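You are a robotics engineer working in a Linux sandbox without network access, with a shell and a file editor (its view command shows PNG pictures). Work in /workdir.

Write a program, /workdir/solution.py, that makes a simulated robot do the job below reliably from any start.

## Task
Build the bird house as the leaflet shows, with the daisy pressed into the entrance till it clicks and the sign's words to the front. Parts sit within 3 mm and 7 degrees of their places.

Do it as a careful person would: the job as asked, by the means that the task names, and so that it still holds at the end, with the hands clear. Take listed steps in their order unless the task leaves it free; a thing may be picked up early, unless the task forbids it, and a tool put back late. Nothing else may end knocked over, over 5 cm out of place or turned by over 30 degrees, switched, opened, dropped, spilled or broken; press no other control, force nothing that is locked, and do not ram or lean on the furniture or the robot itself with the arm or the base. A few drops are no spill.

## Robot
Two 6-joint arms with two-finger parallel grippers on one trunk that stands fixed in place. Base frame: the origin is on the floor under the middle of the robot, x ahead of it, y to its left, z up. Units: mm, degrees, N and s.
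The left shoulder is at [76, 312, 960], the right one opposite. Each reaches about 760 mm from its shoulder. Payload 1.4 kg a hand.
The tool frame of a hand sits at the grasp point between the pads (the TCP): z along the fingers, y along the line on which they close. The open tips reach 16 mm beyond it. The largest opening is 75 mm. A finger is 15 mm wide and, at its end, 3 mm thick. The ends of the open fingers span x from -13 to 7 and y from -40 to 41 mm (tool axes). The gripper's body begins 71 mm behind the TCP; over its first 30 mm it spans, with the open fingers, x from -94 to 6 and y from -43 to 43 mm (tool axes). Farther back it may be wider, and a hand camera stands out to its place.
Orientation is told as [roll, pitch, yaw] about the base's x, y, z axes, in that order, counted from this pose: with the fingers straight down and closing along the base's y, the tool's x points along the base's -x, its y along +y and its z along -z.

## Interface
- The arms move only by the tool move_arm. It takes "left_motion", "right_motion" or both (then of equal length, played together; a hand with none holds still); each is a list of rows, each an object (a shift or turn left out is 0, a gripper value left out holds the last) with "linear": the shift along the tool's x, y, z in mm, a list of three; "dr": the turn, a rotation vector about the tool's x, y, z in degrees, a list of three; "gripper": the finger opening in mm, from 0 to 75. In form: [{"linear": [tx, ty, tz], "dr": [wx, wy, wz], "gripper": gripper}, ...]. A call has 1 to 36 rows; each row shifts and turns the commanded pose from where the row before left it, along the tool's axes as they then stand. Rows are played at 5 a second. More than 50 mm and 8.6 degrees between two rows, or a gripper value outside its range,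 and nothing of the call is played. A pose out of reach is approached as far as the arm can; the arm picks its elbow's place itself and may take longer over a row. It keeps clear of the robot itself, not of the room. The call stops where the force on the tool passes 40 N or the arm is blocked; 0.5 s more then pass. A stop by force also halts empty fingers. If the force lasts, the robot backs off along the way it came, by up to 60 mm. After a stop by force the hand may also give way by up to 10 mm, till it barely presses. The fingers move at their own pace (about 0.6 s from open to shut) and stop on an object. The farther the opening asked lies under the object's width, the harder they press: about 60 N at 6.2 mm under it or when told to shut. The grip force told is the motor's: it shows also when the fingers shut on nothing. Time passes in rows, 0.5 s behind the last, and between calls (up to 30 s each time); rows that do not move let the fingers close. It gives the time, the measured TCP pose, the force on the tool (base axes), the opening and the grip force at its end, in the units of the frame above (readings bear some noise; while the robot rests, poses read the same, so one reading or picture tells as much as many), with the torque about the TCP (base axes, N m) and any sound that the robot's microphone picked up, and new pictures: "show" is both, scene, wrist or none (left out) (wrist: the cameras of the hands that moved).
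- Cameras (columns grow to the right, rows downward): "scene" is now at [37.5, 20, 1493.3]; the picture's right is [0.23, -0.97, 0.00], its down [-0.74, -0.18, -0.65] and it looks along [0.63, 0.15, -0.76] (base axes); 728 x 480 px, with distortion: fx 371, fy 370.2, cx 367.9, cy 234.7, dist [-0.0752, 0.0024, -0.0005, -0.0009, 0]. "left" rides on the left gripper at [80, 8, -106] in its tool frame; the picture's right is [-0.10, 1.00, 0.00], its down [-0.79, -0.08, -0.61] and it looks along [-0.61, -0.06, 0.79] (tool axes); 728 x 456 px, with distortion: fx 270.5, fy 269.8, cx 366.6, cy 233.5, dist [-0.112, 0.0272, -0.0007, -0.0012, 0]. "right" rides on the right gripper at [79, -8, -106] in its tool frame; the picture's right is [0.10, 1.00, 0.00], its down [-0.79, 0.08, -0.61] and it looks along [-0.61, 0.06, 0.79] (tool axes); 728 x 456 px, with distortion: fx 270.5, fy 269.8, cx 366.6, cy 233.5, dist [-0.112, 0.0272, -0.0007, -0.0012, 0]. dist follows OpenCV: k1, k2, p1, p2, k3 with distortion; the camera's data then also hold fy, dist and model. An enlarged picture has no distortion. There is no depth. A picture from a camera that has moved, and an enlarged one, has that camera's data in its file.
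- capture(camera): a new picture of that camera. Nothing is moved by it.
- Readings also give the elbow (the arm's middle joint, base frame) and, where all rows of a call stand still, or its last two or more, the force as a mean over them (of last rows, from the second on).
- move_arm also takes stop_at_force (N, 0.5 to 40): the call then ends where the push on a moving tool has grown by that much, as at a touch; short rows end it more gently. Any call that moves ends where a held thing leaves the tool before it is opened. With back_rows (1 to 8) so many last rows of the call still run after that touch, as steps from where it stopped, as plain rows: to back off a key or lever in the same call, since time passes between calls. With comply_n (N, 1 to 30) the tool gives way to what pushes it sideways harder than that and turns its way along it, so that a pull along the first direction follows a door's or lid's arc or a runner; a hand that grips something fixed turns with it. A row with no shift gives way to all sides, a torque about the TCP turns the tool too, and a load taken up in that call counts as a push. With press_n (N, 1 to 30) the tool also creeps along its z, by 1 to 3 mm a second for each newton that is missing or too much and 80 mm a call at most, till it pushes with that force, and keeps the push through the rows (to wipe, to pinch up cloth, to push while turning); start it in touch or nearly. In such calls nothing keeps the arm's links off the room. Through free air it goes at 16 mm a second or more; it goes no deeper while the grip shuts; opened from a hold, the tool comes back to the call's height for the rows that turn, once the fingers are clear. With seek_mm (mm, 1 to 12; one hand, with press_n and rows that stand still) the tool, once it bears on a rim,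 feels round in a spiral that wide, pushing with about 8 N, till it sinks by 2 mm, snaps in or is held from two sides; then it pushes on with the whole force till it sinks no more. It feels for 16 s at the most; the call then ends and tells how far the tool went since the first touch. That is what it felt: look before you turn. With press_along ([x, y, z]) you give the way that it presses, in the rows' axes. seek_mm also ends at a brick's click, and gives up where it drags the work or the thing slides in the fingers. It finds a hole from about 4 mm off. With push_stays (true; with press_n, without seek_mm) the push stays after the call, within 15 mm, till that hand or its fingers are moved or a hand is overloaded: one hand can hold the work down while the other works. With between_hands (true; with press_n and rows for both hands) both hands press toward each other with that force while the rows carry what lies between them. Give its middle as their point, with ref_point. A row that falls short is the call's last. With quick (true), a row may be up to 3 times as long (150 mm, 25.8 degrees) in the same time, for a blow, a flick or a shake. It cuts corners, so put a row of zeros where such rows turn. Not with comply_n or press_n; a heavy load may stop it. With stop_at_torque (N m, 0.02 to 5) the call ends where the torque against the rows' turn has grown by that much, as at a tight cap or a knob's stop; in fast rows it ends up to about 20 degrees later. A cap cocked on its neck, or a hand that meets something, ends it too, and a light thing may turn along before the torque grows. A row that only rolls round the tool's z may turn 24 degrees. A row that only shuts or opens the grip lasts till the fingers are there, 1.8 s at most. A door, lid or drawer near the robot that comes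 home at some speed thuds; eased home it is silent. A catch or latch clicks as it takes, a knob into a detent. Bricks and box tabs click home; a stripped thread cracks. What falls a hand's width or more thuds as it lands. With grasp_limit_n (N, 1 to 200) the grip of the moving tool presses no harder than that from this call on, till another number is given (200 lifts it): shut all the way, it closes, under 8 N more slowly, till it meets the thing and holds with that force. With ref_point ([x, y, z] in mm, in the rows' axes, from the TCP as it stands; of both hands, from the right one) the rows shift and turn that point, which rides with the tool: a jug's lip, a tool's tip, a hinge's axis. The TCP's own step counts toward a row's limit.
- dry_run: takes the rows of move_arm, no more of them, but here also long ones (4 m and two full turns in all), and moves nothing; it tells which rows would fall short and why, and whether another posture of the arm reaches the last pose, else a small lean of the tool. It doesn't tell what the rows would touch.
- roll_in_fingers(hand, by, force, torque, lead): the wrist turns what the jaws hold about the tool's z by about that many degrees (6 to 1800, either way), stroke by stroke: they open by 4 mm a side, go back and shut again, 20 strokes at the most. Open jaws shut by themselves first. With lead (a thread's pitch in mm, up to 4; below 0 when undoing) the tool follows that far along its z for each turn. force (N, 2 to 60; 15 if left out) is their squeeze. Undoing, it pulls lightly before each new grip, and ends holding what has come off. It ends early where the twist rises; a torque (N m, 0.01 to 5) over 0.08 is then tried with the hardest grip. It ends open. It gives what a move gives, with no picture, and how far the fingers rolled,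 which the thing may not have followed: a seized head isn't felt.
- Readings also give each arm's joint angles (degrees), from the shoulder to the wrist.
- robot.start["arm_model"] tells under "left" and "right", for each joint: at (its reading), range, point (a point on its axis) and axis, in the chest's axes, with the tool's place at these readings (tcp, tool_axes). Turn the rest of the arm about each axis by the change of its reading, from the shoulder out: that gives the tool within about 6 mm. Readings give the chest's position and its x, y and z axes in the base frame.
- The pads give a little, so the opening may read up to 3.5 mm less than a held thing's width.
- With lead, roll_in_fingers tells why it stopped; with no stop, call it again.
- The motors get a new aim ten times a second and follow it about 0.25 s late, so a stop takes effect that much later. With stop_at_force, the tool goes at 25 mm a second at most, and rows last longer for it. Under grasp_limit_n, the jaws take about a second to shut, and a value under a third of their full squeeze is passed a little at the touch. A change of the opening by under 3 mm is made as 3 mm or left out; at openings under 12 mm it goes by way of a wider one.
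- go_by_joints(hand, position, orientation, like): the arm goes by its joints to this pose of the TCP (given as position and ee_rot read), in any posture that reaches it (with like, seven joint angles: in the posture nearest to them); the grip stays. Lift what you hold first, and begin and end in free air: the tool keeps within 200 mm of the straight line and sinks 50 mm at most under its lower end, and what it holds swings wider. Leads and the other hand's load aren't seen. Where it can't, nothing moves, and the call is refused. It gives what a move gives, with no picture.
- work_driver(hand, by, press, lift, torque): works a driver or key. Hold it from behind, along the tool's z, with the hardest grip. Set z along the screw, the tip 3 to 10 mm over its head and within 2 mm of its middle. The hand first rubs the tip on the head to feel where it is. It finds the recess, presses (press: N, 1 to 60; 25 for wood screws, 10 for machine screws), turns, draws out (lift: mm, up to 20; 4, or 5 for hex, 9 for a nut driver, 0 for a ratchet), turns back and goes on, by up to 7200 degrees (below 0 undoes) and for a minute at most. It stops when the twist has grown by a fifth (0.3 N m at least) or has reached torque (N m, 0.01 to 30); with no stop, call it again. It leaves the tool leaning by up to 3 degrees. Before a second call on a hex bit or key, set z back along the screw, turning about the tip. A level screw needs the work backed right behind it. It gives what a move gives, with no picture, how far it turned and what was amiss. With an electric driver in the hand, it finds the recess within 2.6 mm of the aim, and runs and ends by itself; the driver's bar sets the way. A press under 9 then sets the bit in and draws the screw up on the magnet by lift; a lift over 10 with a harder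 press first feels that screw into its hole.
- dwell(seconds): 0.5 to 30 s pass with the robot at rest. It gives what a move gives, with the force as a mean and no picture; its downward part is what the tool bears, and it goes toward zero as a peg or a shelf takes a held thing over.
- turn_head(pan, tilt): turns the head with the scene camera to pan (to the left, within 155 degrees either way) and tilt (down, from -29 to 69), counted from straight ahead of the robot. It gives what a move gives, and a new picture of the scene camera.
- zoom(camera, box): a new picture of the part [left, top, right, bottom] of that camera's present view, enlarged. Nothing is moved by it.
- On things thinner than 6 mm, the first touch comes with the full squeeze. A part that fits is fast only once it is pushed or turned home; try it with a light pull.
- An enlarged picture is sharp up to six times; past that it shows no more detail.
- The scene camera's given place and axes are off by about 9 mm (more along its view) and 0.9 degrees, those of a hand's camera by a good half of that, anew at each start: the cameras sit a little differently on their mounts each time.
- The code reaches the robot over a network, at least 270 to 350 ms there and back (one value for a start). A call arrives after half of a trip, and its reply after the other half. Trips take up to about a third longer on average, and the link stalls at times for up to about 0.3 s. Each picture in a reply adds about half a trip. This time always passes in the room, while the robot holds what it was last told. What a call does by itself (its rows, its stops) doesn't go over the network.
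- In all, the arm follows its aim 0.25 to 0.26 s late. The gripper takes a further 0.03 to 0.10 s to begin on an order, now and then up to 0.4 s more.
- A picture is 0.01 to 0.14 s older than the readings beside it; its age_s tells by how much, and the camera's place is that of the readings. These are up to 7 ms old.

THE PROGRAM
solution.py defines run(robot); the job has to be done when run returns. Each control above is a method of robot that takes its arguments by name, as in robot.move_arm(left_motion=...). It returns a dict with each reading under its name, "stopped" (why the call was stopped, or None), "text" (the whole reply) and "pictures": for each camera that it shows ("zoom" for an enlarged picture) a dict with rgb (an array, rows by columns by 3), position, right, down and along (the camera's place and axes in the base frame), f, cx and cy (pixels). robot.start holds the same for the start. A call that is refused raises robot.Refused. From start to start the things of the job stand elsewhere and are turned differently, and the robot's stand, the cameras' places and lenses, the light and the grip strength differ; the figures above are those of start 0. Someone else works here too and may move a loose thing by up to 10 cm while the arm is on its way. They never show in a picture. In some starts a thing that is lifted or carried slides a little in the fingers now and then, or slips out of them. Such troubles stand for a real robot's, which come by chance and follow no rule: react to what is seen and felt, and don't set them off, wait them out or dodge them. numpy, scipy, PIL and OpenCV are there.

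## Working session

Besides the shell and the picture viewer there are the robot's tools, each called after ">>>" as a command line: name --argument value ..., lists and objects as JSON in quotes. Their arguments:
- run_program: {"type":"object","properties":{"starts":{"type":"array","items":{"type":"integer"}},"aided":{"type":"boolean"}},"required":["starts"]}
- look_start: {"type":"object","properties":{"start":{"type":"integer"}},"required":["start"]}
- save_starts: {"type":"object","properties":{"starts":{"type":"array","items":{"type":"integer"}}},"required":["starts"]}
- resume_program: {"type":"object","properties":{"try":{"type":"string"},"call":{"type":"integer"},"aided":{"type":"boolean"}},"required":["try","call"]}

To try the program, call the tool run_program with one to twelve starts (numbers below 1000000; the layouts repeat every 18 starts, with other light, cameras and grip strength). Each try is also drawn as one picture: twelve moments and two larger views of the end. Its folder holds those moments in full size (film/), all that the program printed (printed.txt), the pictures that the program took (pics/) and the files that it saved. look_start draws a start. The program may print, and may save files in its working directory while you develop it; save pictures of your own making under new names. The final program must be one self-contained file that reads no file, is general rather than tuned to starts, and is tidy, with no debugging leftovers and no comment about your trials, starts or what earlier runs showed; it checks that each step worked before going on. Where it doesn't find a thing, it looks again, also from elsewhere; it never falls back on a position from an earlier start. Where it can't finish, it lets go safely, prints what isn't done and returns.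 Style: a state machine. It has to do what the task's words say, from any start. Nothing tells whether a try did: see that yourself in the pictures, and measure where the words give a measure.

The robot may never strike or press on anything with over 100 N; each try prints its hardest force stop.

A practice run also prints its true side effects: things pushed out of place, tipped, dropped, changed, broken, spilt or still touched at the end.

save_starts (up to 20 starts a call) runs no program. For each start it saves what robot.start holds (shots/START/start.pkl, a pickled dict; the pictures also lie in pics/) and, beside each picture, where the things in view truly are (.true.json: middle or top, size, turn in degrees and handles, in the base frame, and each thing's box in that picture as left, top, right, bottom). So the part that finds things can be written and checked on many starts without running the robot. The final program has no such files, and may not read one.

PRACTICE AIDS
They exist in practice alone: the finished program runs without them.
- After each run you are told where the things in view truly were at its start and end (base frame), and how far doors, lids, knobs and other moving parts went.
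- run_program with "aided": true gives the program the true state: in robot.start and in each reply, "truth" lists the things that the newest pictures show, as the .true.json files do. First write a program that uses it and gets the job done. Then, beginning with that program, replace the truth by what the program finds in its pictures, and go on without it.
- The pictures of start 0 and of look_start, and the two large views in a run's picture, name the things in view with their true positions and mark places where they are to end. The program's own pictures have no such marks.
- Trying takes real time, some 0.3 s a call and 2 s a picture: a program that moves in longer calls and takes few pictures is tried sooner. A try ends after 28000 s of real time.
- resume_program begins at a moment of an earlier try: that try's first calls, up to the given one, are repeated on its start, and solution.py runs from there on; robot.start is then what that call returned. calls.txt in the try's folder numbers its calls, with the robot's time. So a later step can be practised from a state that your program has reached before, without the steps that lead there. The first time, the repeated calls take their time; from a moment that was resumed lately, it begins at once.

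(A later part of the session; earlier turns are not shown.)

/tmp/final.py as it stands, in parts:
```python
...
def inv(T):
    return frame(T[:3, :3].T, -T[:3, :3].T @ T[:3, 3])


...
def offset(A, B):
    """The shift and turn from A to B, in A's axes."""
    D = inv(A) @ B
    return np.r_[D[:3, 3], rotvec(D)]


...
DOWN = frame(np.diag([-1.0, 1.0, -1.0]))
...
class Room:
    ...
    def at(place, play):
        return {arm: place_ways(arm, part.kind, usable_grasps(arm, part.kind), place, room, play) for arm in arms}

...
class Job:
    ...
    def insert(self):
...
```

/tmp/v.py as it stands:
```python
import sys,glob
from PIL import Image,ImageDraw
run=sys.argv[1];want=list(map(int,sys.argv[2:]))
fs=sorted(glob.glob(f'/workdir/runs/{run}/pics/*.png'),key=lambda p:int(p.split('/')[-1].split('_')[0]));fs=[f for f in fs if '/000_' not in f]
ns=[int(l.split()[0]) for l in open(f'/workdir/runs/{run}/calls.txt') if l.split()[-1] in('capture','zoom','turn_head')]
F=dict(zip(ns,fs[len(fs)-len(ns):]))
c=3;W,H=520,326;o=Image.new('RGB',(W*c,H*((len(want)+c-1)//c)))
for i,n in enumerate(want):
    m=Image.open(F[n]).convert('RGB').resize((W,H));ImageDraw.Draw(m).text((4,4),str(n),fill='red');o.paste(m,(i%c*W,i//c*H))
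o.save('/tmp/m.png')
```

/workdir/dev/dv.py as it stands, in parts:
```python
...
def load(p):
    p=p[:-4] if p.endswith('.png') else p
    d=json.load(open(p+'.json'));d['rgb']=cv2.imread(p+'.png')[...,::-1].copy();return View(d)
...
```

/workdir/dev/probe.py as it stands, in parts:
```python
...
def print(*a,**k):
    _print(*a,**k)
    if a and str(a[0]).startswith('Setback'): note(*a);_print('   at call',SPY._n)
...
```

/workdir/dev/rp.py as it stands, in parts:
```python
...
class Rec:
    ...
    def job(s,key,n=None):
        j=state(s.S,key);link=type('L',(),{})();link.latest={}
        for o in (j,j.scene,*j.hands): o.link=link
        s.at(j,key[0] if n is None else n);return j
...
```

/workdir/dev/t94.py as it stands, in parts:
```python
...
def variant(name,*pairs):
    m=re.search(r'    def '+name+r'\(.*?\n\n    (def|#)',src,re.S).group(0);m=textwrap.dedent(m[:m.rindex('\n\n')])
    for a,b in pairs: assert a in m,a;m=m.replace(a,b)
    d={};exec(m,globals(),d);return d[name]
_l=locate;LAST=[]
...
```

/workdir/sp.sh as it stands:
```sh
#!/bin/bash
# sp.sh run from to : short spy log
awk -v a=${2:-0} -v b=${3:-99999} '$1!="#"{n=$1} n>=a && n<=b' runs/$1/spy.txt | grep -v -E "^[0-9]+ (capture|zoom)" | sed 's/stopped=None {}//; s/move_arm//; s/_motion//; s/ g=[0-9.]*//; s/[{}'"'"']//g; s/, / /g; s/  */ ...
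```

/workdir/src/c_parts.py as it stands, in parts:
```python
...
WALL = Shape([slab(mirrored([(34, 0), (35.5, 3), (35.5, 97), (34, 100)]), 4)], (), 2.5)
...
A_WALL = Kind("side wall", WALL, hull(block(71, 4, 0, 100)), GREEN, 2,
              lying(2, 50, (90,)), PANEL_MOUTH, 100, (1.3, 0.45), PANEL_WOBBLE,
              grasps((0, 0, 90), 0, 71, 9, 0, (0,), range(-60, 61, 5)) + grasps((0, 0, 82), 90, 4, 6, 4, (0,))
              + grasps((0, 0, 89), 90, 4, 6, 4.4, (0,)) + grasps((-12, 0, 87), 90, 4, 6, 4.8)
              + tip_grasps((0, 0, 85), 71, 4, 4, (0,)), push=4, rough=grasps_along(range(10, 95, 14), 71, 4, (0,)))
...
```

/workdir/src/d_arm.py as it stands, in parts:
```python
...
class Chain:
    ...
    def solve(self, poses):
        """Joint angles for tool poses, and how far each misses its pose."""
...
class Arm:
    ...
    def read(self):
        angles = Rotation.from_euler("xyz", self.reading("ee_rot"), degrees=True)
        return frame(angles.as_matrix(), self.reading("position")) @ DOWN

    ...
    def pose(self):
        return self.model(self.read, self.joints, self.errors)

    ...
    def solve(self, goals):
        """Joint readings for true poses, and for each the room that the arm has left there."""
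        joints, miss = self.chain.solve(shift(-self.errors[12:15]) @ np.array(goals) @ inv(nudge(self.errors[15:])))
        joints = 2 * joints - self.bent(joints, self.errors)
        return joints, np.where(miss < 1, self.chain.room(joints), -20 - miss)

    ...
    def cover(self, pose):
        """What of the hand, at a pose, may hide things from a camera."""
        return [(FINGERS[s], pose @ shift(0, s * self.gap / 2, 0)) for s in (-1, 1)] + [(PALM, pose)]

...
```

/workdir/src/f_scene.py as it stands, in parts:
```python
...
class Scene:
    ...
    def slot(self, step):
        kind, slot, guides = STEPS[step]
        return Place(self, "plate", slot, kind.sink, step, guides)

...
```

View /tmp/m.png

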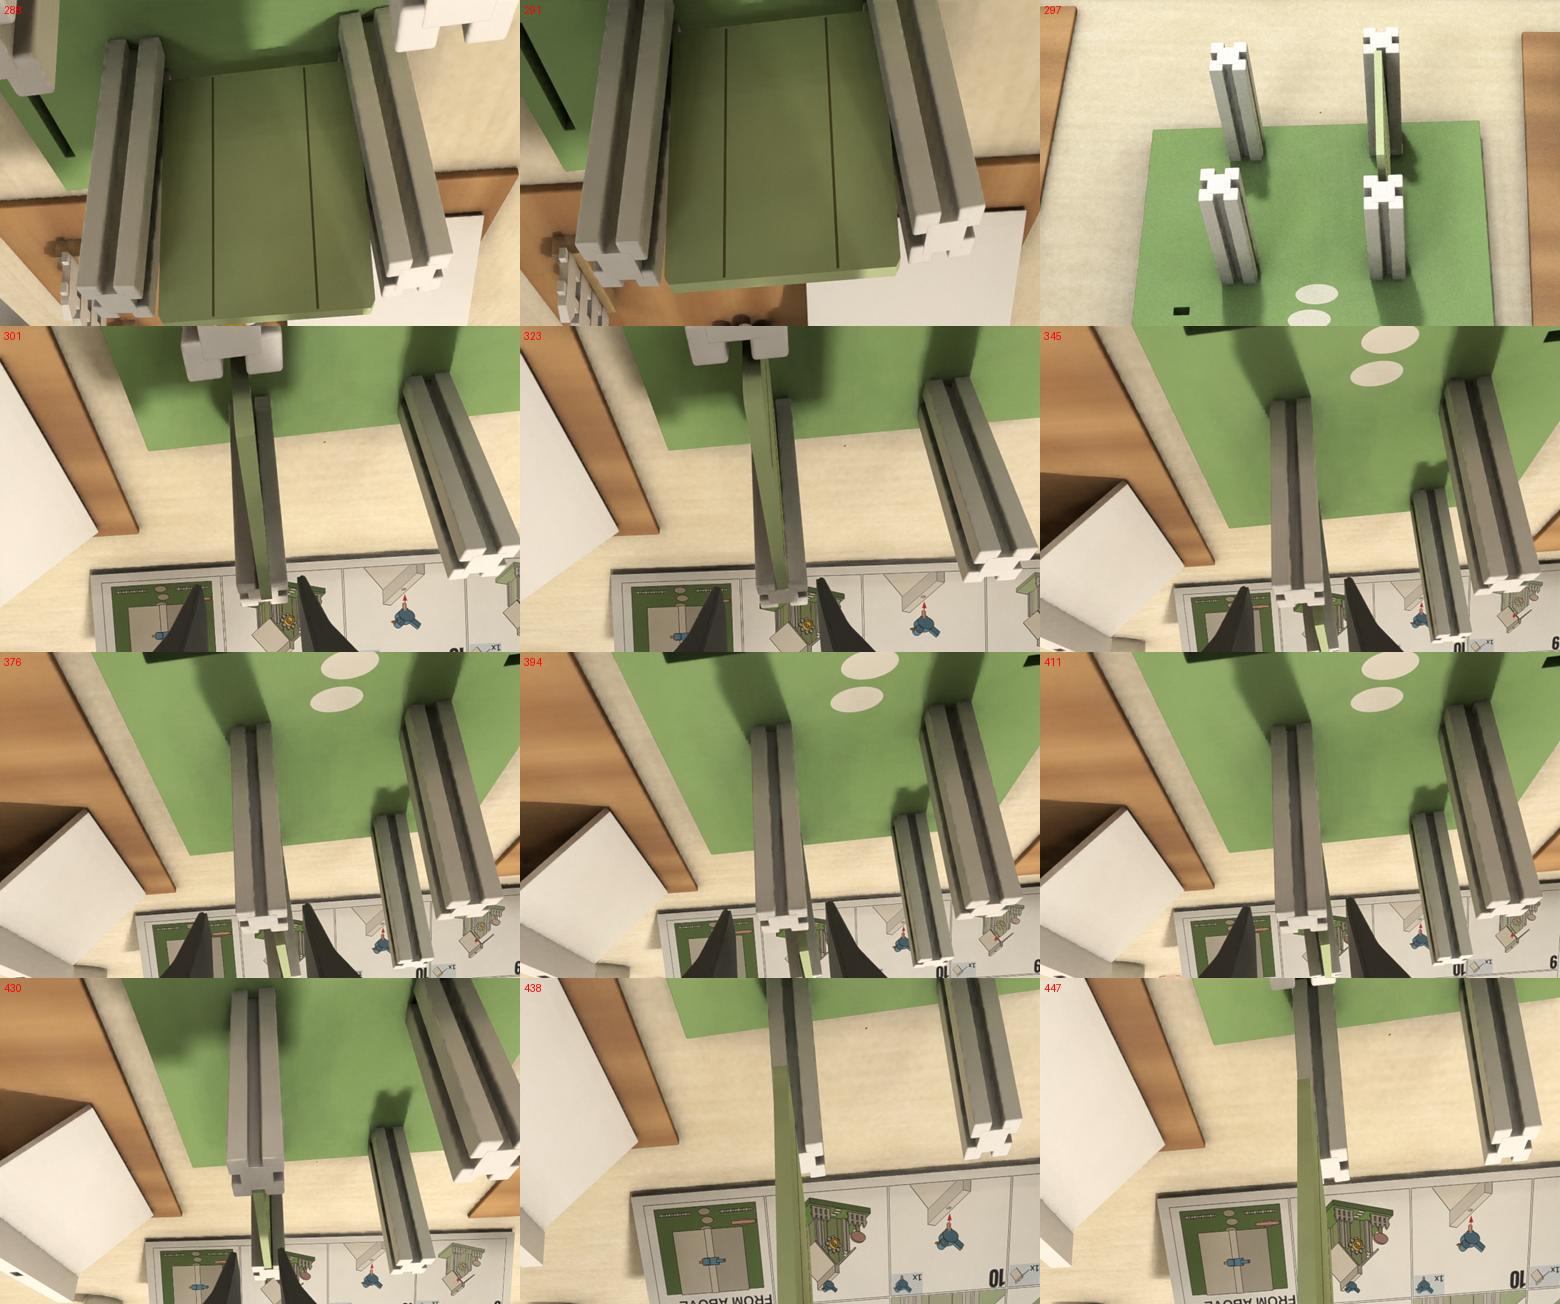

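```bash
cd /workdir && python /tmp/v.py 052_start1013 238 253 271 235 456 464 480 490 508 522 536 550; grep -n "^# \(pick\|carry\|insert\|release\)" runs/053_start1013/spy.txt | sed -n '17,24p'; ./sp.sh 053_start1013 236 290 150 | grep -v "^# *felt"
```

```text
330:# pick side wall 4 L71/40
341:# carry side wall 4 L71/40
346:# insert side wall 4 L71/40
373:# release side wall 4 L71/40
387:# pick side wall 5 L71/40
401:# carry side wall 5 L71/40
406:# insert side wall 5 L71/40
439:# release side wall 5 L71/40
236 left: 2 t=420.9 p=[406.5 37.2 849.5] r=[4.2 -27.1 -1.7] f=[0.2 0.2 1.2] gap=19.2 
# lead -5.5 -> [ 0.7 0. -5.9 -0.1 -0.2 -0. ]
237 left: 2 t=422.1 p=[406.7 37.1 844.2] r=[4.2 -27.1 -1.6] f=[-0.5 0.4 1.5] gap=19.2 
238 left: 2 t=423.4 p=[406.6 37.1 844.2] r=[4.1 -27.2 -1.7] f=[0.1 -0.1 4.7] gap=19.2 
239 left: 5 t=425.2 p=[406.4 37.6 843.9] r=[4.2 -27.2 -1.9] f=[-0.5 0.8 6.6] gap=19.2 
240 left: 6 t=427.3 p=[406.4 37.3 844.6] r=[4.3 -27.3 -2.1] f=[2.0 -2.1 -1.2] gap=19.2 
# push_home [ 1. 0.3 0.3 0. -0.4 -0.4]
# release post 2 L20/30
241 left: 1 t=428.6 p=[406.7 37.5 844.3] r=[4.2 -27.3 -2.0] f=[-0.2 0.1 -0.1] gap=28.2 
242 left: 8 t=431.0 p=[384.6 38.2 878.1] r=[4.2 -27.0 -2.1] f=[0.4 -0.3 -0.5] gap=28.2 
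# check post 2 L20/30
# seat (np.True_ array([ 0.5 0. -0.1 -0. 0. -0.5]))
# survey post 2 L20/30
245 left: 36 t=440.7 p=[297.6 478.9 993.6] r=[3.9 -8.3 41.4] f=[2.7 1.7 1.0] gap=28.2 
246 left: 10 t=443.6 p=[196.0 524.5 1020.1] r=[0.4 -4.7 55.0] f=[0.6 -1.1 -1.2] gap=28.2 
247 turn_head pan: 0 tilt: 52 t=444.9 p=[195.0 -526.2 1021.9] r=[-0.2 -5.0 -54.9] f=[0.4 0.3 -0.9] gap=74.6 
# choose post None
# plan_righting post None
# pick side wall 4 L71/40
251 left: 25 t=454.0 p=[417.0 316.2 886.8] r=[2.4 -35.1 -0.5] f=[2.1 0.7 0.1] gap=75.0 
254 left: 3 t=456.8 p=[422.8 315.6 867.7] r=[2.3 -35.5 -0.5] f=[-0.3 1.0 1.7] gap=75.0 
255 left: 1 t=458.0 p=[423.3 315.5 866.5] r=[2.3 -35.5 -0.5] f=[-0.1 0.6 0.3] gap=75.0 
256 left: 1 t=459.1 p=[422.8 315.4 865.1] r=[2.3 -35.3 -0.1] f=[-2.8 -0.1 -0.3] gap=75.0 
257 left: 6 t=461.1 p=[429.7 314.7 840.4] r=[2.3 -35.2 -0.1] f=[1.7 -0.4 1.7] gap=75.0 
258 left: 1 t=462.9 p=[429.7 314.4 840.3] r=[2.2 -35.2 -0.1] f=[-0.1 -0.1 0.0] gap=69.6 
259 left: 6 t=464.9 p=[427.9 315.6 871.1] r=[2.2 -34.7 -0.1] f=[1.5 -0.9 -0.3] gap=69.6 
# steady side wall 4 L71/40
# carry side wall 4 L71/40
260 left: 24 t=470.9 p=[451.3 40.5 1001.1] r=[-3.7 -35.9 -86.9] f=[-6.3 3.3 -3.1] gap=69.6 
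# mouth [[4.0 3.4 44.5] [4.0 3.5 44.3]] rot [0.6 0.1 0.1] lag [ 0.2 -2.1 1.5]
# insert side wall 4 L71/40
263 left: 5 t=474.2 p=[446.3 36.4 974.5] r=[-3.9 -36.3 -87.0] f=[2.4 -0.4 1.2] gap=69.6 
264 left: 4 t=475.9 p=[444.8 36.5 963.4] r=[-3.7 -36.3 -87.3] f=[2.0 -0.4 0.2] gap=69.6 
# mouth [[-2.8 -0.8 7.3] [-2.8 -1.1 7.1]] rot [ 0.2 0.1 -0.2] lag [-1.9 0.2 -1.1]
267 left: 3 t=478.8 p=[446.6 37.1 971.3] r=[-3.5 -36.5 -87.3] f=[-0.4 0.6 -1.0] gap=69.6 
268 left: 4 t=480.5 p=[446.7 37.4 961.5] r=[-3.4 -36.4 -87.3] f=[1.9 -1.2 1.3] gap=69.6 
269 left: 2 t=481.8 p=[447.4 37.5 959.0] r=[-3.4 -36.5 -87.3] f=[0.1 -0.9 1.1] gap=69.6 
# mouth [[-0.9 -1.2 3.3] [-0.9 -1.6 3.4]] rot [ 0.1 -0.1 -0.3] lag [0. 0.3 0.9]
272 left: 4 t=484.9 p=[448.7 39.2 953.4] r=[-3.3 -36.7 -87.2] f=[-0.6 -0.8 0.8] gap=69.6 
# lead -2.6 -> [ 0.6 0.1 -2.2 -0.1 -0.2 -0.1]
273 left: 2 t=486.1 p=[449.1 38.9 952.4] r=[-3.2 -36.7 -87.3] f=[0.1 -0.6 0.4] gap=69.6 
# lead -5.5 -> [ 1.2 -0.2 -3.1 -0.1 -0.3 -0.2]
274 left: 2 t=487.4 p=[449.0 38.2 947.7] r=[-3.2 -36.9 -87.3] f=[0.1 0.2 0.8] gap=69.6 
275 left: 4 t=489.0 p=[449.3 38.5 937.3] r=[-3.2 -36.9 -87.3] f=[0.4 0.0 0.4] gap=69.6 
276 left: 4 t=490.7 p=[449.9 38.0 926.9] r=[-3.1 -37.0 -87.3] f=[4.5 -2.5 2.0] gap=69.6 
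277 left: 4 t=492.4 p=[448.9 39.1 917.6] r=[-3.3 -36.9 -87.2] f=[-1.4 -0.9 -0.5] gap=69.6 
278 left: 4 t=494.0 p=[449.6 38.9 908.9] r=[-3.0 -37.0 -87.4] f=[0.0 0.0 -0.1] gap=69.6 
279 left: 4 t=495.7 p=[449.0 38.9 899.9] r=[-3.1 -37.0 -87.3] f=[0.3 0.3 0.2] gap=69.6 
280 left: 4 t=497.4 p=[449.4 37.7 890.0] r=[-3.1 -37.0 -87.4] f=[0.3 0.8 -0.7] gap=69.6 
281 left: 4 t=499.0 p=[449.3 39.0 881.0] r=[-3.1 -37.0 -87.2] f=[-0.3 0.5 0.5] gap=69.6 
282 left: 2 t=500.3 p=[448.5 38.8 879.9] r=[-3.1 -37.0 -87.3] f=[0.5 0.3 0.4] gap=69.6 
283 left: 1 t=501.4 p=[448.3 39.2 880.1] r=[-3.3 -37.1 -87.1] f=[0.6 -1.4 -1.0] gap=69.6 
# push_home [ 0. -0.3 24.8 -0.5 -0.2 -0.1]
# release side wall 4 L71/40
284 left: 1 t=502.6 p=[447.5 39.1 880.0] r=[-3.1 -37.2 -87.3] f=[-0.8 0.9 0.7] gap=75.0 
285 left: 8 t=505.1 p=[447.1 49.8 920.7] r=[-3.4 -37.2 -86.9] f=[4.5 -1.6 -1.0] gap=75.0 
# check side wall 4 L71/40
# seat (np.True_ array([-0.6 0.5 -0.1 0. -0.4 0.4]))
# survey side wall 4 L71/40
288 left: 36 t=514.6 p=[197.8 525.6 1020.4] r=[-0.1 -5.2 54.7] f=[-0.6 -2.0 -1.8] gap=75.0 
289 turn_head pan: 0 tilt: 52 t=515.9 p=[195.0 -526.1 1021.9] r=[-0.2 -5.0 -54.9] f=[0.3 -0.2 0.8] gap=74.6 
```

View /tmp/m.png

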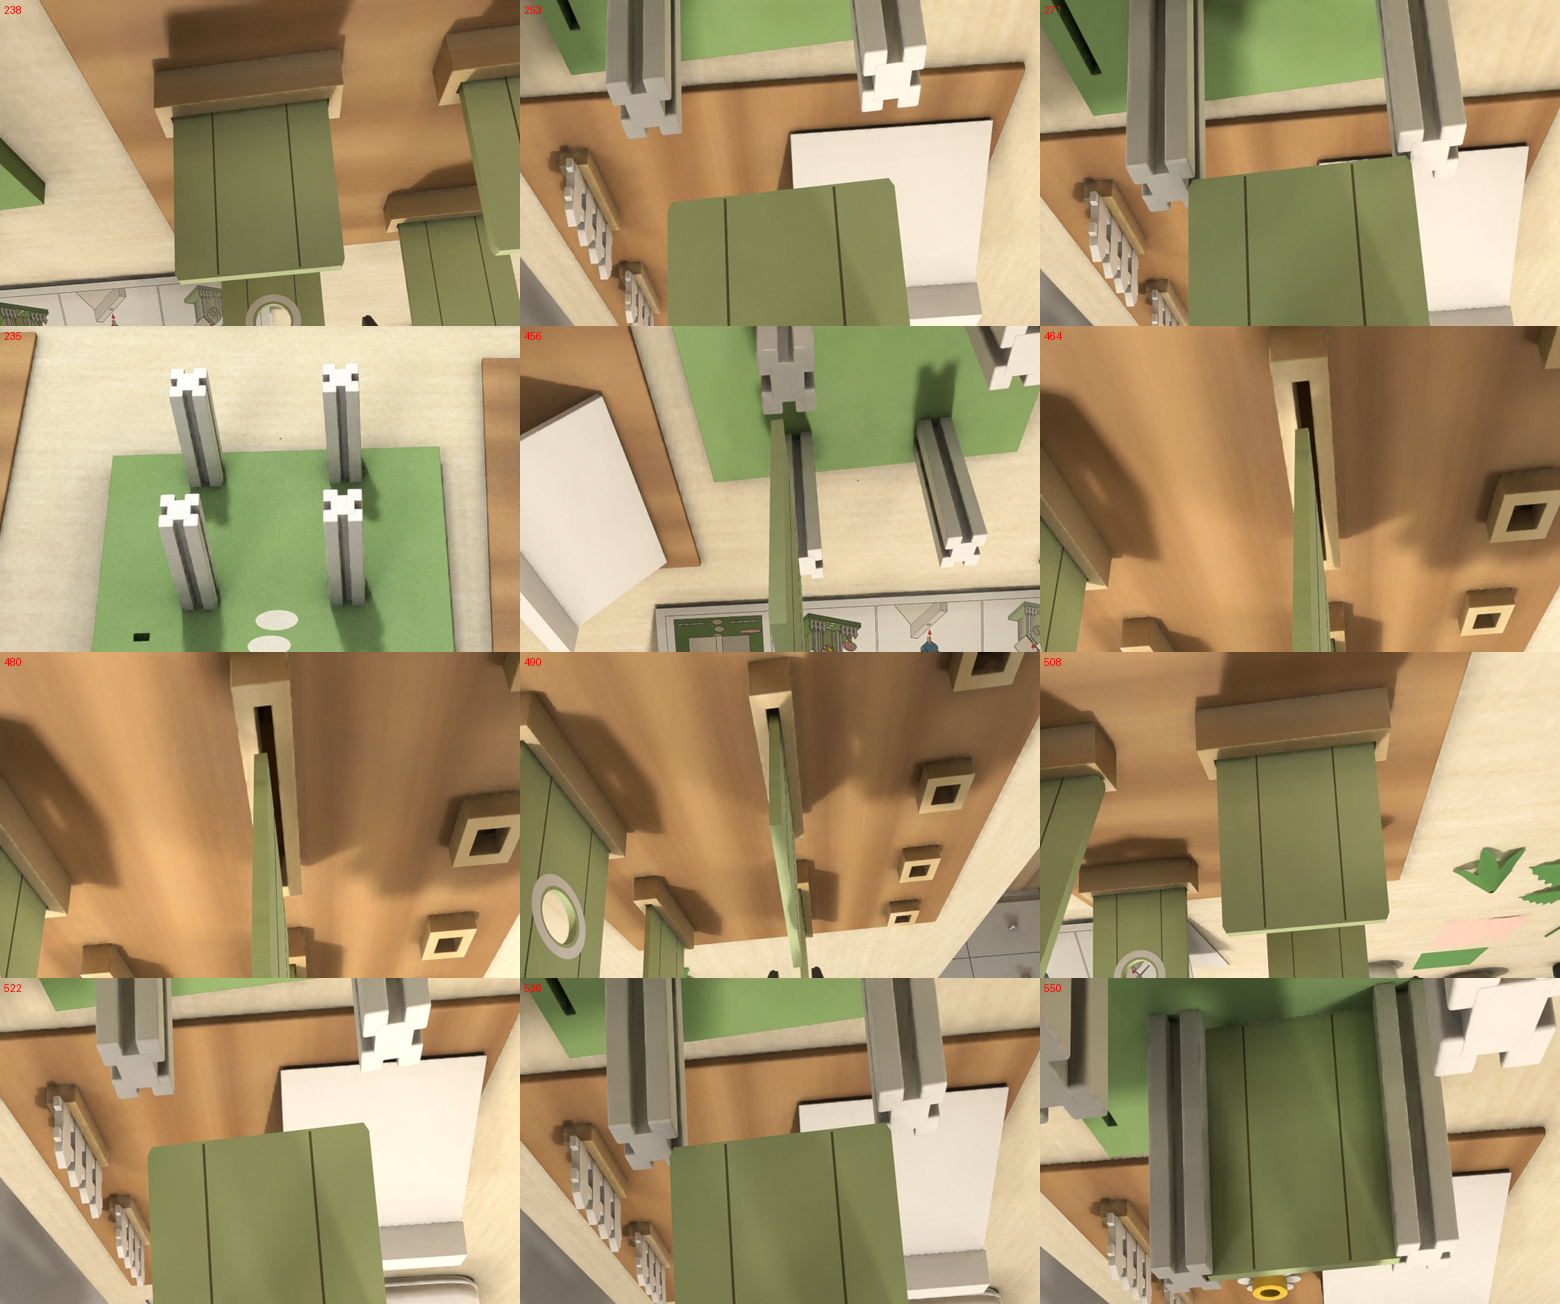

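```bash
cd /workdir && python /tmp/v.py 052_start1013 297 319 341 372 390 407 426 443 496 498 503 554
```

```text
(no output)
```

View /tmp/m.png

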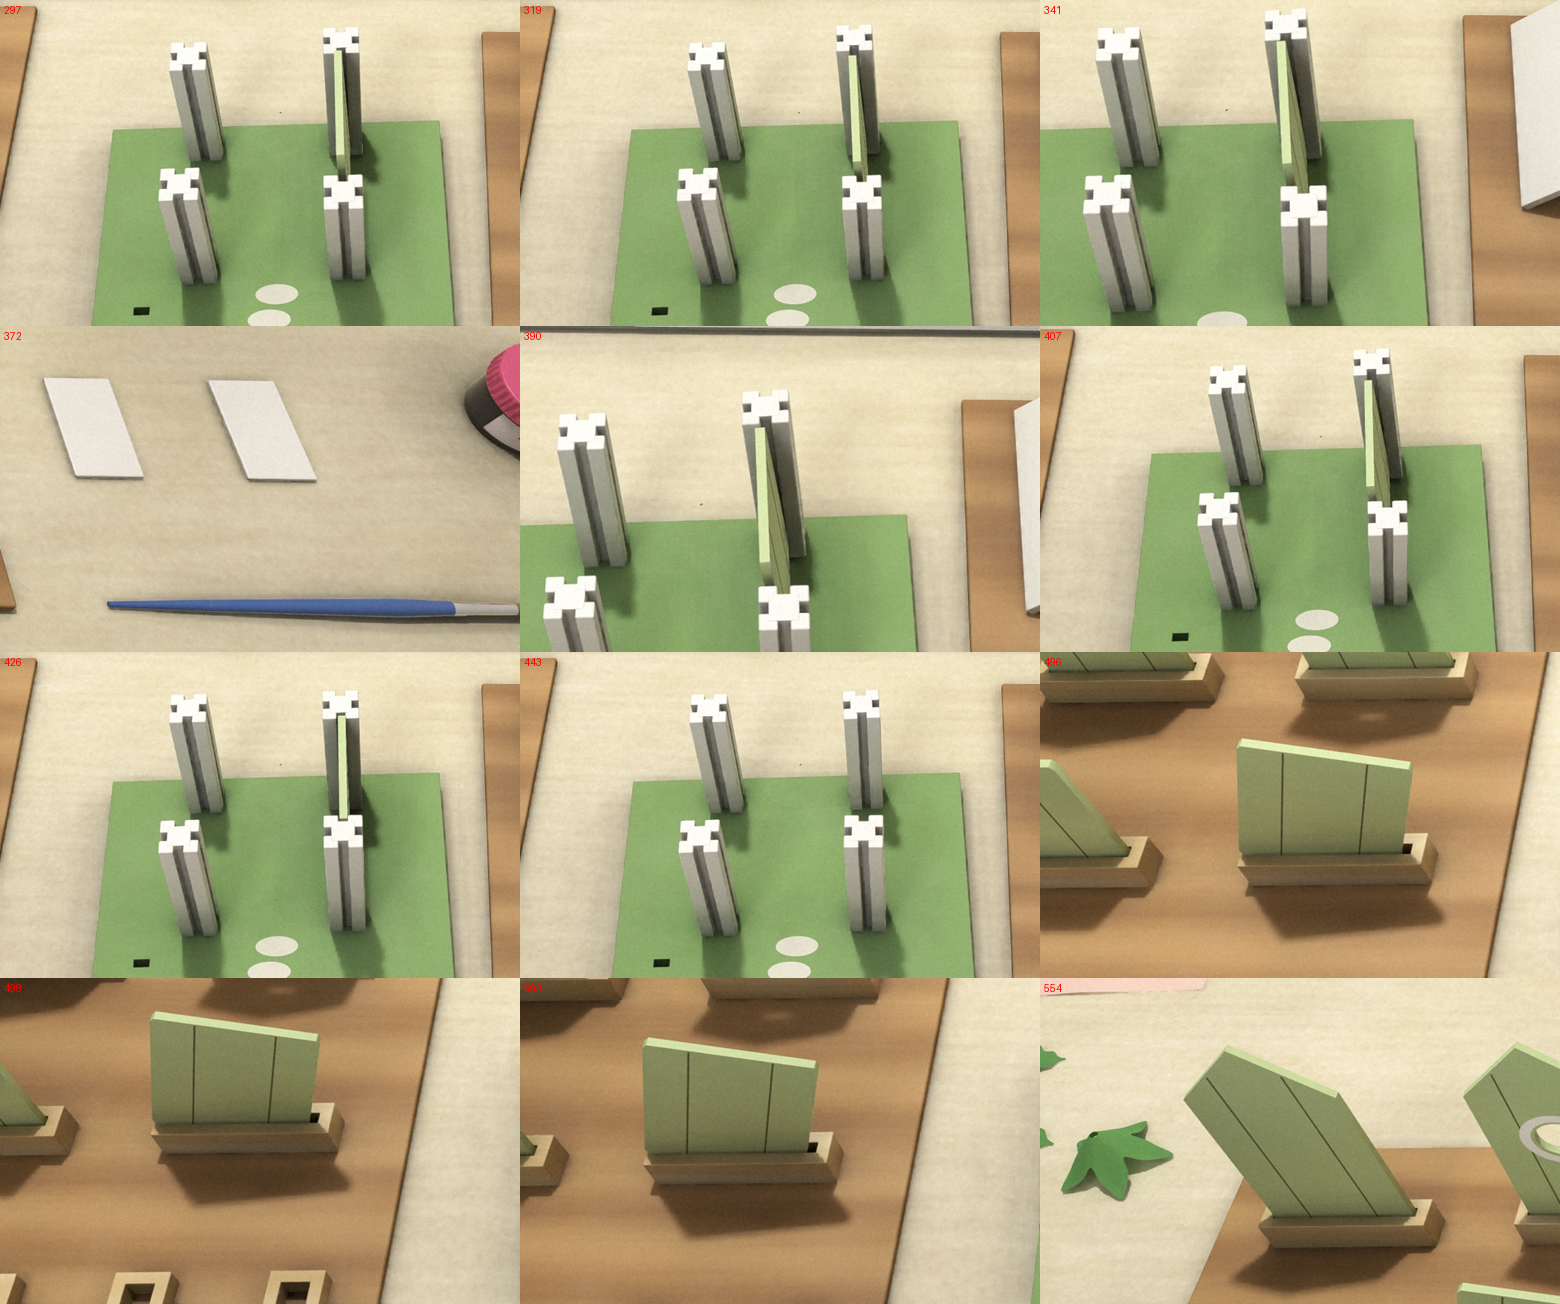

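```bash
cd /workdir && cat > dev/t102.py <<'E'
exec(open('/workdir/dev/t94.py').read().split("if __name__")[0])
run='052_start1013'
fs=sorted(glob.glob(f'/workdir/runs/{run}/pics/*.png'),key=lambda p:int(p.split('/')[-1].split('_')[0]));fs=[f for f in fs if '/000_' not in f]
ns=[int(l.split()[0]) for l in open(f'/workdir/runs/{run}/calls.txt') if l.split()[-1] in('capture','zoom','turn_head')]
F=dict(zip(ns,fs[len(fs)-len(ns):]))
R=Rec('053_start1013');key=[k for k in R.keys if k[1]=='carry' and k[0]>250][0]
def setup(n,gap):
    j=R.job(key);h=j.hands[0];st=load('/workdir/runs/053_start1013/pics/000_left.png')
    p0=R.PL[0];given=GIVEN
    v=load(F[n]);read=v.pose@inv(given);q=h.chain.solve([read])[0][0]
    j.link.latest.update({'left_position':read[:3,3],'left_ee_rot':Rotation.from_matrix((read@DOWN)[:3,:3]).as_euler('xyz',degrees=True),'left_joint angles':np.insert(q,2,0),'left_finger_gap':gap})
    vs=[load(F[n]),load(F[n+1])]
    for w in vs: w.pose=h.pose@h.mount
    return j,h,vs
j=R.job(key);n0=min(n for n in R.files if n>key[0]);R.at(j,n0);GIVEN=inv(j.hands[0].read)@load(R.files[n0]).pose
if __name__=='__main__':
    j,h,vs=setup(429,18);slot=j.scene.slot(4).pose
    print('hand in slot',offset(slot,h.pose))
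    j,h,vs=setup(437,3);print('hand in slot',offset(slot,h.pose))
    res=[]
    for g in A_WALL.grasps:
        if g.width<8 and abs(g.tilt)<=60:
            part=h.pose@inv(g.hand)
            if part[2,2]>.97:
                s=_l(vs,WALL,part,(1.5,.7,.7,.8,.8,.8),None,h.cover(h.pose));res.append((s.support,s.shown,g.tilt,g.hand[:3,3].round(1),g,part[2,2]))
    for r in res: print(r[:4],r[5])
    new=variant('sight_held');src=open('/workdir/bak/src_050/g_hand.py').read();old=variant('sight_held')
    for r in res:
      g=r[4];print('grasp',r[2],r[3])
      for nm,f in (('old',old),('new',new)):
        fh=inv(g.hand);sb=0
        for n in (437,446,455,463,467,474,479):
            j,h,vs=setup(n,3);h.taken_by=g;h.first_hold=h.hold=fh;h.setbacks=sb;h.refuge=None if n<465 else np.eye(4);LAST.clear();t=''
            try: f(h,vs)
            except Trouble as e: t=str(e)[14:];sb+=1
            fh=h.first_hold;print('  ',nm,n,[f'{x.support:.2f}/{x.shown:.0f}' for x in LAST],offset(g.hand,inv(h.hold)).round(1),t)
E
python dev/t102.py 2>&1 | tr -s ' ' | head -70
```

```text
hand in slot [-10.01 3.14 129.19 -2.97 150.53 -1.85]
hand in slot [ -0.05 4.51 228.12 -1.24 139.86 0.73]
(np.float64(0.5095212501511094), np.float64(66.80700433261931), 30, array([-3. , 0. , 87.2])) 0.9843869079427974
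(np.float64(0.44732372973333223), np.float64(71.98279035477555), 40, array([-3.9, 0. , 86.6])) 0.999990900546698
(np.float64(0.4698122161566569), np.float64(70.62850217885213), 30, array([-3. , 0. , 94.2])) 0.9843869079427974
(np.float64(0.5031922199405584), np.float64(76.04633624916768), 40, array([-3.9, 0. , 93.6])) 0.999990900546698
(np.float64(0.4289284847107), np.float64(70.39099586629253), 50, array([-4.6, 0. , 85.9])) 0.985210675657299
(np.float64(0.37210800550902473), np.float64(68.98282521494228), 30, array([-15. , 0. , 92.2])) 0.9843869079427974
(np.float64(0.7504377303654284), np.float64(74.8828251970875), 30, array([-9. , -0. , 92.2])) 0.9843869079427974
(np.float64(0.514496309345795), np.float64(70.24433638005485), 40, array([-15.9, 0. , 91.6])) 0.999990900546698
(np.float64(0.4023760184073936), np.float64(79.57451512292513), 40, array([-8.1, -0. , 91.6])) 0.999990900546698
(np.float64(0.45126495444310744), np.float64(73.29557244420415), 50, array([-4.6, 0. , 92.9])) 0.985210675657299
(np.float64(0.48756576896096177), np.float64(67.90052510443735), 50, array([-16.6, 0. , 90.9])) 0.985210675657299
(np.float64(0.32049306109391473), np.float64(69.20664463840292), 50, array([-7.4, -0. , 90.9])) 0.985210675657299
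grasp 30 [-3. 0. 87.2]
 old 437 ['0.51/67', '0.49/69', '0.54/76'] [ 0.3 0.1 0.1 -0.3 -0.1 -0.5] 
 old 446 ['0.50/67', '0.49/67', '0.57/75'] [ 0.2 0. 0. -0.2 0. -0.7] 
 old 455 ['0.36/72', '0.47/70', '0.55/78'] [-1.4 -0.2 -0.4 -0.2 0. -0.6] 
 old 463 ['0.46/66', '0.47/66', '0.43/70'] [-0. 0. -0. 0. 0. 0.] is not to be seen in the fingers
 old 467 ['0.53/66', '0.55/66'] [-0.4 -0.3 -0.1 -0.1 -0.1 -0.6] 
 old 474 ['0.52/66', '0.54/67'] [-0.2 -0.3 -0.1 -0.1 0. -0.6] 
 old 479 ['0.53/66', '0.53/66'] [-0.2 -0.2 -0.1 -0.1 -0. -0.6] 
 new 437 ['0.51/67', '0.49/69', '0.54/76', '0.54/76'] [ 0.3 0.1 0.1 -0.3 -0.1 -0.5] 
 new 446 ['0.50/67', '0.49/67', '0.57/75', '0.61/78'] [ 0.2 0. 0. -0.2 0. -0.7] 
 new 455 ['0.36/72', '0.47/70', '0.55/78', '0.48/71'] [-1.4 -0.2 -0.4 -0.2 0. -0.6] 
 new 463 ['0.46/66', '0.47/66', '0.43/70', '0.53/70'] [-0. 0. -0. 0. 0. 0.] is not to be seen in the fingers
 new 467 ['0.53/66', '0.55/66'] [-0.4 -0.3 -0.1 -0.1 -0.1 -0.6] 
 new 474 ['0.52/66', '0.54/67'] [-0.2 -0.3 -0.1 -0.1 0. -0.6] 
 new 479 ['0.53/66', '0.53/66'] [-0.2 -0.2 -0.1 -0.1 -0. -0.6] 
grasp 40 [-3.9 0. 86.6]
 old 437 ['0.45/72', '0.44/74', '0.54/76'] [0. 0. 0. 0. 0. 0.] is not to be seen in the fingers
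 old 446 ['0.52/72', '0.49/72', '0.56/75'] [-0.5 -0.3 -0. -0.4 -0.2 -0.5] 
 old 455 ['0.52/74', '0.56/74', '0.43/69'] [ 0.1 -0.2 0. -0.1 0. -0.7] 
 old 463 ['0.50/71', '0.52/71', '0.41/73'] [ 0.2 -0.3 0. -0.1 0. -0.5] 
 old 467 ['0.56/71', '0.59/70'] [ 0.3 -0.2 0. -0.2 0.1 -0.9] 
 old 474 ['0.55/71', '0.56/71'] [ 0.3 -0.2 0.1 -0.1 0. -0.8] 
 old 479 ['0.57/71', '0.59/71'] [ 0.2 -0.2 0.1 -0.1 0. -0.8] 
 new 437 ['0.45/72', '0.44/74', '0.54/76', '0.57/71'] [-0.4 -0.2 -2.1 -0.4 -3.8 -0.3] 
 new 446 ['0.47/71', '0.47/71', '0.56/69', '0.55/75'] [-0.5 -0.5 -2.1 -0.6 -3.8 -0.6] 
 new 455 ['0.48/73', '0.52/72', '0.55/72', '0.57/81'] [-0.4 -0.4 -2.1 -0.3 -3.7 -0.8] 
 new 463 ['0.52/70', '0.52/70', '0.52/70', '0.61/77'] [-0.6 -0.3 -2.1 -0.3 -3.8 -0.8] 
 new 467 ['0.51/70', '0.52/70'] [-0.4 -0.3 -2. -0.3 -3.9 -0.8] 
 new 474 ['0.52/70', '0.53/70'] [-0.5 -0.4 -2.1 -0.3 -3.8 -0.8] 
 new 479 ['0.50/70', '0.52/70'] [-0.6 -0.3 -2.1 -0.3 -3.8 -0.8] 
grasp 30 [-3. 0. 94.2]
 old 437 ['0.46/71', '0.46/71', '0.53/75'] [0. 0. 0. 0. 0. 0.] is not to be seen in the fingers
 old 446 ['0.47/71', '0.47/70', '0.55/75'] [ 0.3 -0.1 0.1 -0.3 -0. -0.3] 
 old 455 ['0.47/73', '0.47/73', '0.55/78'] [0. 0. 0. 0. 0. 0.] is not to be seen in the fingers
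 old 463 ['0.51/69', '0.52/69', '0.58/74'] [ 0.3 -0.2 0.1 -0.1 -0. -0.5] 
 old 467 ['0.52/70', '0.53/69'] [ 0.1 -0.1 0. -0.1 0.1 -0.5] 
 old 474 ['0.54/70', '0.53/69'] [-0.1 -0.2 -0. -0.2 -0. -0.5] 
 old 479 ['0.54/70', '0.54/69'] [-0.1 -0.2 -0. -0.2 -0. -0.5] 
 new 437 ['0.46/71', '0.46/71', '0.53/75', '0.53/76'] [0. 0. 0. 0. 0. 0.] is not to be seen in the fingers
 new 446 ['0.47/71', '0.47/70', '0.55/75', '0.54/77'] [-5.3 0.6 -5.2 0.2 0.3 0.2] has slid in the fingers
 new 455 ['0.53/77', '0.55/79', '0.54/83', '0.58/86'] [-12.5 1. -12.9 0.3 5.3 0.2] has slid in the fingers
 new 463 ['0.73/79', '0.73/79', '0.73/79', '0.77/83'] [-15. 1.4 -12.5 0.5 7. 0. ] 
 new 467 ['0.76/70', '0.75/70'] [-14.8 1.4 -12.5 0.6 7. 0.1] 
 new 474 ['0.75/73', '0.75/73'] [-14.9 1.4 -12.5 0.5 7. 0. ] 
 new 479 ['0.77/76', '0.77/76'] [-15. 1.4 -12.5 0.6 7. 0.1] 
grasp 40 [-3.9 0. 93.6]
 old 437 ['0.54/76', '0.54/75', '0.54/75'] [ 0.8 0.1 0.1 -0.1 0.2 0.1] 
 old 446 ['0.41/76', '0.41/76', '0.57/75'] [-7.5 0.7 -4.8 0.3 10.5 0.2] has slid in the fingers
 old 455 ['0.54/78', '0.55/79', '0.58/84'] [-7.8 1. -4.7 0.5 10.5 -0.1] 
 old 463 ['0.54/75', '0.54/75', '0.67/75'] [-13.4 1. -9.6 0.4 13. -0.1] has slid in the fingers
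 old 467 ['0.70/72', '0.70/72'] [-13.4 1.1 -9.6 0.4 13.1 -0.1] 
 old 474 ['0.71/74', '0.71/75'] [-13.4 1.1 -9.6 0.4 13.1 -0.2] 
 old 479 ['0.70/79', '0.70/78'] [-13.6 1.1 -9.6 0.4 13. -0.2] 
 new 437 ['0.54/76', '0.54/75', '0.54/75', '0.56/72'] [ 0.8 0.1 0.1 -0.1 0.2 0.1] 
 new 446 ['0.41/76', '0.41/76', '0.57/75', '0.54/72'] [-7.5 0.7 -4.8 0.3 10.5 0.2] has slid in the fingers
 new 455 ['0.54/78', '0.55/79', '0.58/84', '0.61/89'] [-17.8 0.9 -11. 0.3 16.6 0.2] has slid in the fingers
```

```bash
cd /workdir && cat src/*.py | diff - solution.py | head -5; diff -r src bak/src_052 && echo same; grep -n "def " src/g_hand.py src/f_scene.py
```

```text
same
src/g_hand.py:23:    def __init__(self, link, name, scene):
src/g_hand.py:31:    def parked(self):
src/g_hand.py:34:    def present_grasp(self):
src/g_hand.py:37:    def balls(self, opening=None):
src/g_hand.py:41:    def room(self, *but):
src/g_hand.py:46:    def way_to(self, *goals, opening=None, margin=14.0):
src/g_hand.py:51:    def travel(self, *goals, opening=None):
src/g_hand.py:57:    def fly(self, *poses, **options):
src/g_hand.py:67:    def park(self):
src/g_hand.py:74:    def ease(self):
src/g_hand.py:78:    def back_off(self):
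src/g_hand.py:88:    def view(self, points=None, margin=12):
src/g_hand.py:95:    def views(self, points):
src/g_hand.py:104:    def in_view(self, *but, plate=None):
src/g_hand.py:110:    def take_bearings(self):
src/g_hand.py:120:    def take_bearing(self, name, swing, tilt, height, first):
src/g_hand.py:142:    def sight_base(self, views, name, pose, cover=()):
src/g_hand.py:147:        def fit(shape, *own):
src/g_hand.py:164:    def take_note(self, name, base):
src/g_hand.py:173:    def find(self, part, pose):
src/g_hand.py:194:    def sight_held(self, views):
src/g_hand.py:199:        def slid_by(order, slides, tilts):
src/g_hand.py:229:    def sight_place(self, plan, base):
src/g_hand.py:257:    def sight_seat(self, part, plan):
src/g_hand.py:270:    def step_back(self):
src/g_hand.py:275:    def look_around(self):
src/g_hand.py:288:    def grasp(self, part, grasp, way):
src/g_hand.py:318:    def take(self, part, plan):
src/g_hand.py:328:    def check_grip(self):
src/g_hand.py:334:    def put_down(self):
src/g_hand.py:346:    def let_go(self, grasp, way, play=PLACE_PLAY):
src/g_hand.py:355:    def set_right(self, part, grasp, way, motion):
src/g_hand.py:367:    def carry(self, plan):
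src/g_hand.py:378:    def height(self, goal):
src/g_hand.py:382:    def lead(self, goal, shifts):
src/g_hand.py:391:    def hover(self, goal, height):
src/g_hand.py:406:    def felt(self, goal, sink, touches):
src/g_hand.py:421:    def enter(self, plan, base):
src/g_hand.py:443:    def push_home(self, goal, sink):
src/g_hand.py:468:    def press_home(self, goal):
src/g_hand.py:473:        def press(force, weight=14):
src/g_hand.py:498:    def lay_down(self, plan, base):
src/g_hand.py:510:    def stroke(self, handle, path):
src/g_hand.py:527:    def shove(self, handle, grasp, way, path):
src/f_scene.py:14:def nearest_twin(kind, pose, wanted):
src/f_scene.py:18:def flat_plate(pose):
src/f_scene.py:22:def seated(kind, slot, seat):
src/f_scene.py:32:    def __init__(self, view):
src/f_scene.py:41:    def likeness(self, colour):
src/f_scene.py:45:    def changes(self, other):
src/f_scene.py:48:    def outlines(self, shape, pose):
src/f_scene.py:57:    def mask(self, things, size=MAP.shape[:2], corner=0):
src/f_scene.py:64:    def likely(self, likeness, shape, poses, places=4):
src/f_scene.py:95:    def __init__(self, kind):
src/f_scene.py:99:    def lose(self, last):
src/f_scene.py:106:    def __init__(self, scene, base, slot, sink, step=None, guides=(), cost=0.0):
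src/f_scene.py:115:    def __init__(self, link):
src/f_scene.py:121:    def middle(self):
src/f_scene.py:125:    def scenery(self):
src/f_scene.py:129:    def stand(self):
src/f_scene.py:132:    def built(self, step):
src/f_scene.py:135:    def pose_of(self, part, plate=None):
src/f_scene.py:138:    def standing(self, *but):
src/f_scene.py:141:    def cover(self, *but, plate=None):
src/f_scene.py:147:    def obstacles(self, *but):
src/f_scene.py:152:    def house(self, *but):
src/f_scene.py:157:    def nearest_base(self, point):
src/f_scene.py:160:    def base_under(self, point):
src/f_scene.py:164:    def ground(self, point):
src/f_scene.py:169:    def move_bases(self, poses):
src/f_scene.py:176:    def grounded(self, kind, pose, eye):
src/f_scene.py:183:    def close_view(self, shape, pose, margin=10):
src/f_scene.py:188:    def survey(self):
src/f_scene.py:210:    def missing(self):
src/f_scene.py:213:    def inspect(self, changes):
src/f_scene.py:224:    def measure(self, part, view):
src/f_scene.py:240:    def askew(self, strictness):
src/f_scene.py:253:    def find_bases(self, chart, height_spread):
src/f_scene.py:273:    def base_guesses(chart, name, bases):
src/f_scene.py:287:    def remount(self, motion):
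src/f_scene.py:292:    def gauge(self):
src/f_scene.py:303:    def level(self):
src/f_scene.py:308:        def tilted(v):
src/f_scene.py:311:        def moved(v, k):
src/f_scene.py:322:    def sight(self, part, view, guesses, lean=0.5, doubt=1.0):
src/f_scene.py:326:    def confirm(self, part):
src/f_scene.py:333:    def home(self):
src/f_scene.py:338:    def astray(self):
src/f_scene.py:342:    def way_home(self):
src/f_scene.py:347:        def slide(place):
src/f_scene.py:357:    def open_steps(self):
src/f_scene.py:360:    def slot(self, step):
src/f_scene.py:364:    def holders(self, kind, *but):
src/f_scene.py:370:    def vacant(self, place, *but):
src/f_scene.py:373:    def sockets(self, part, goal):
src/f_scene.py:382:    def busy_spots(self):
src/f_scene.py:389:    def rests(self, part):
src/f_scene.py:409:    def find_in_holders(self):
src/f_scene.py:421:    def find_in_slot(self, part):
src/f_scene.py:437:    def settle(self, part, place, seat):
src/f_scene.py:443:    def hunt(self, part, chart, changes, close_view):
src/f_scene.py:463:    def sight_loose(self, part, view, guesses, enough):
```

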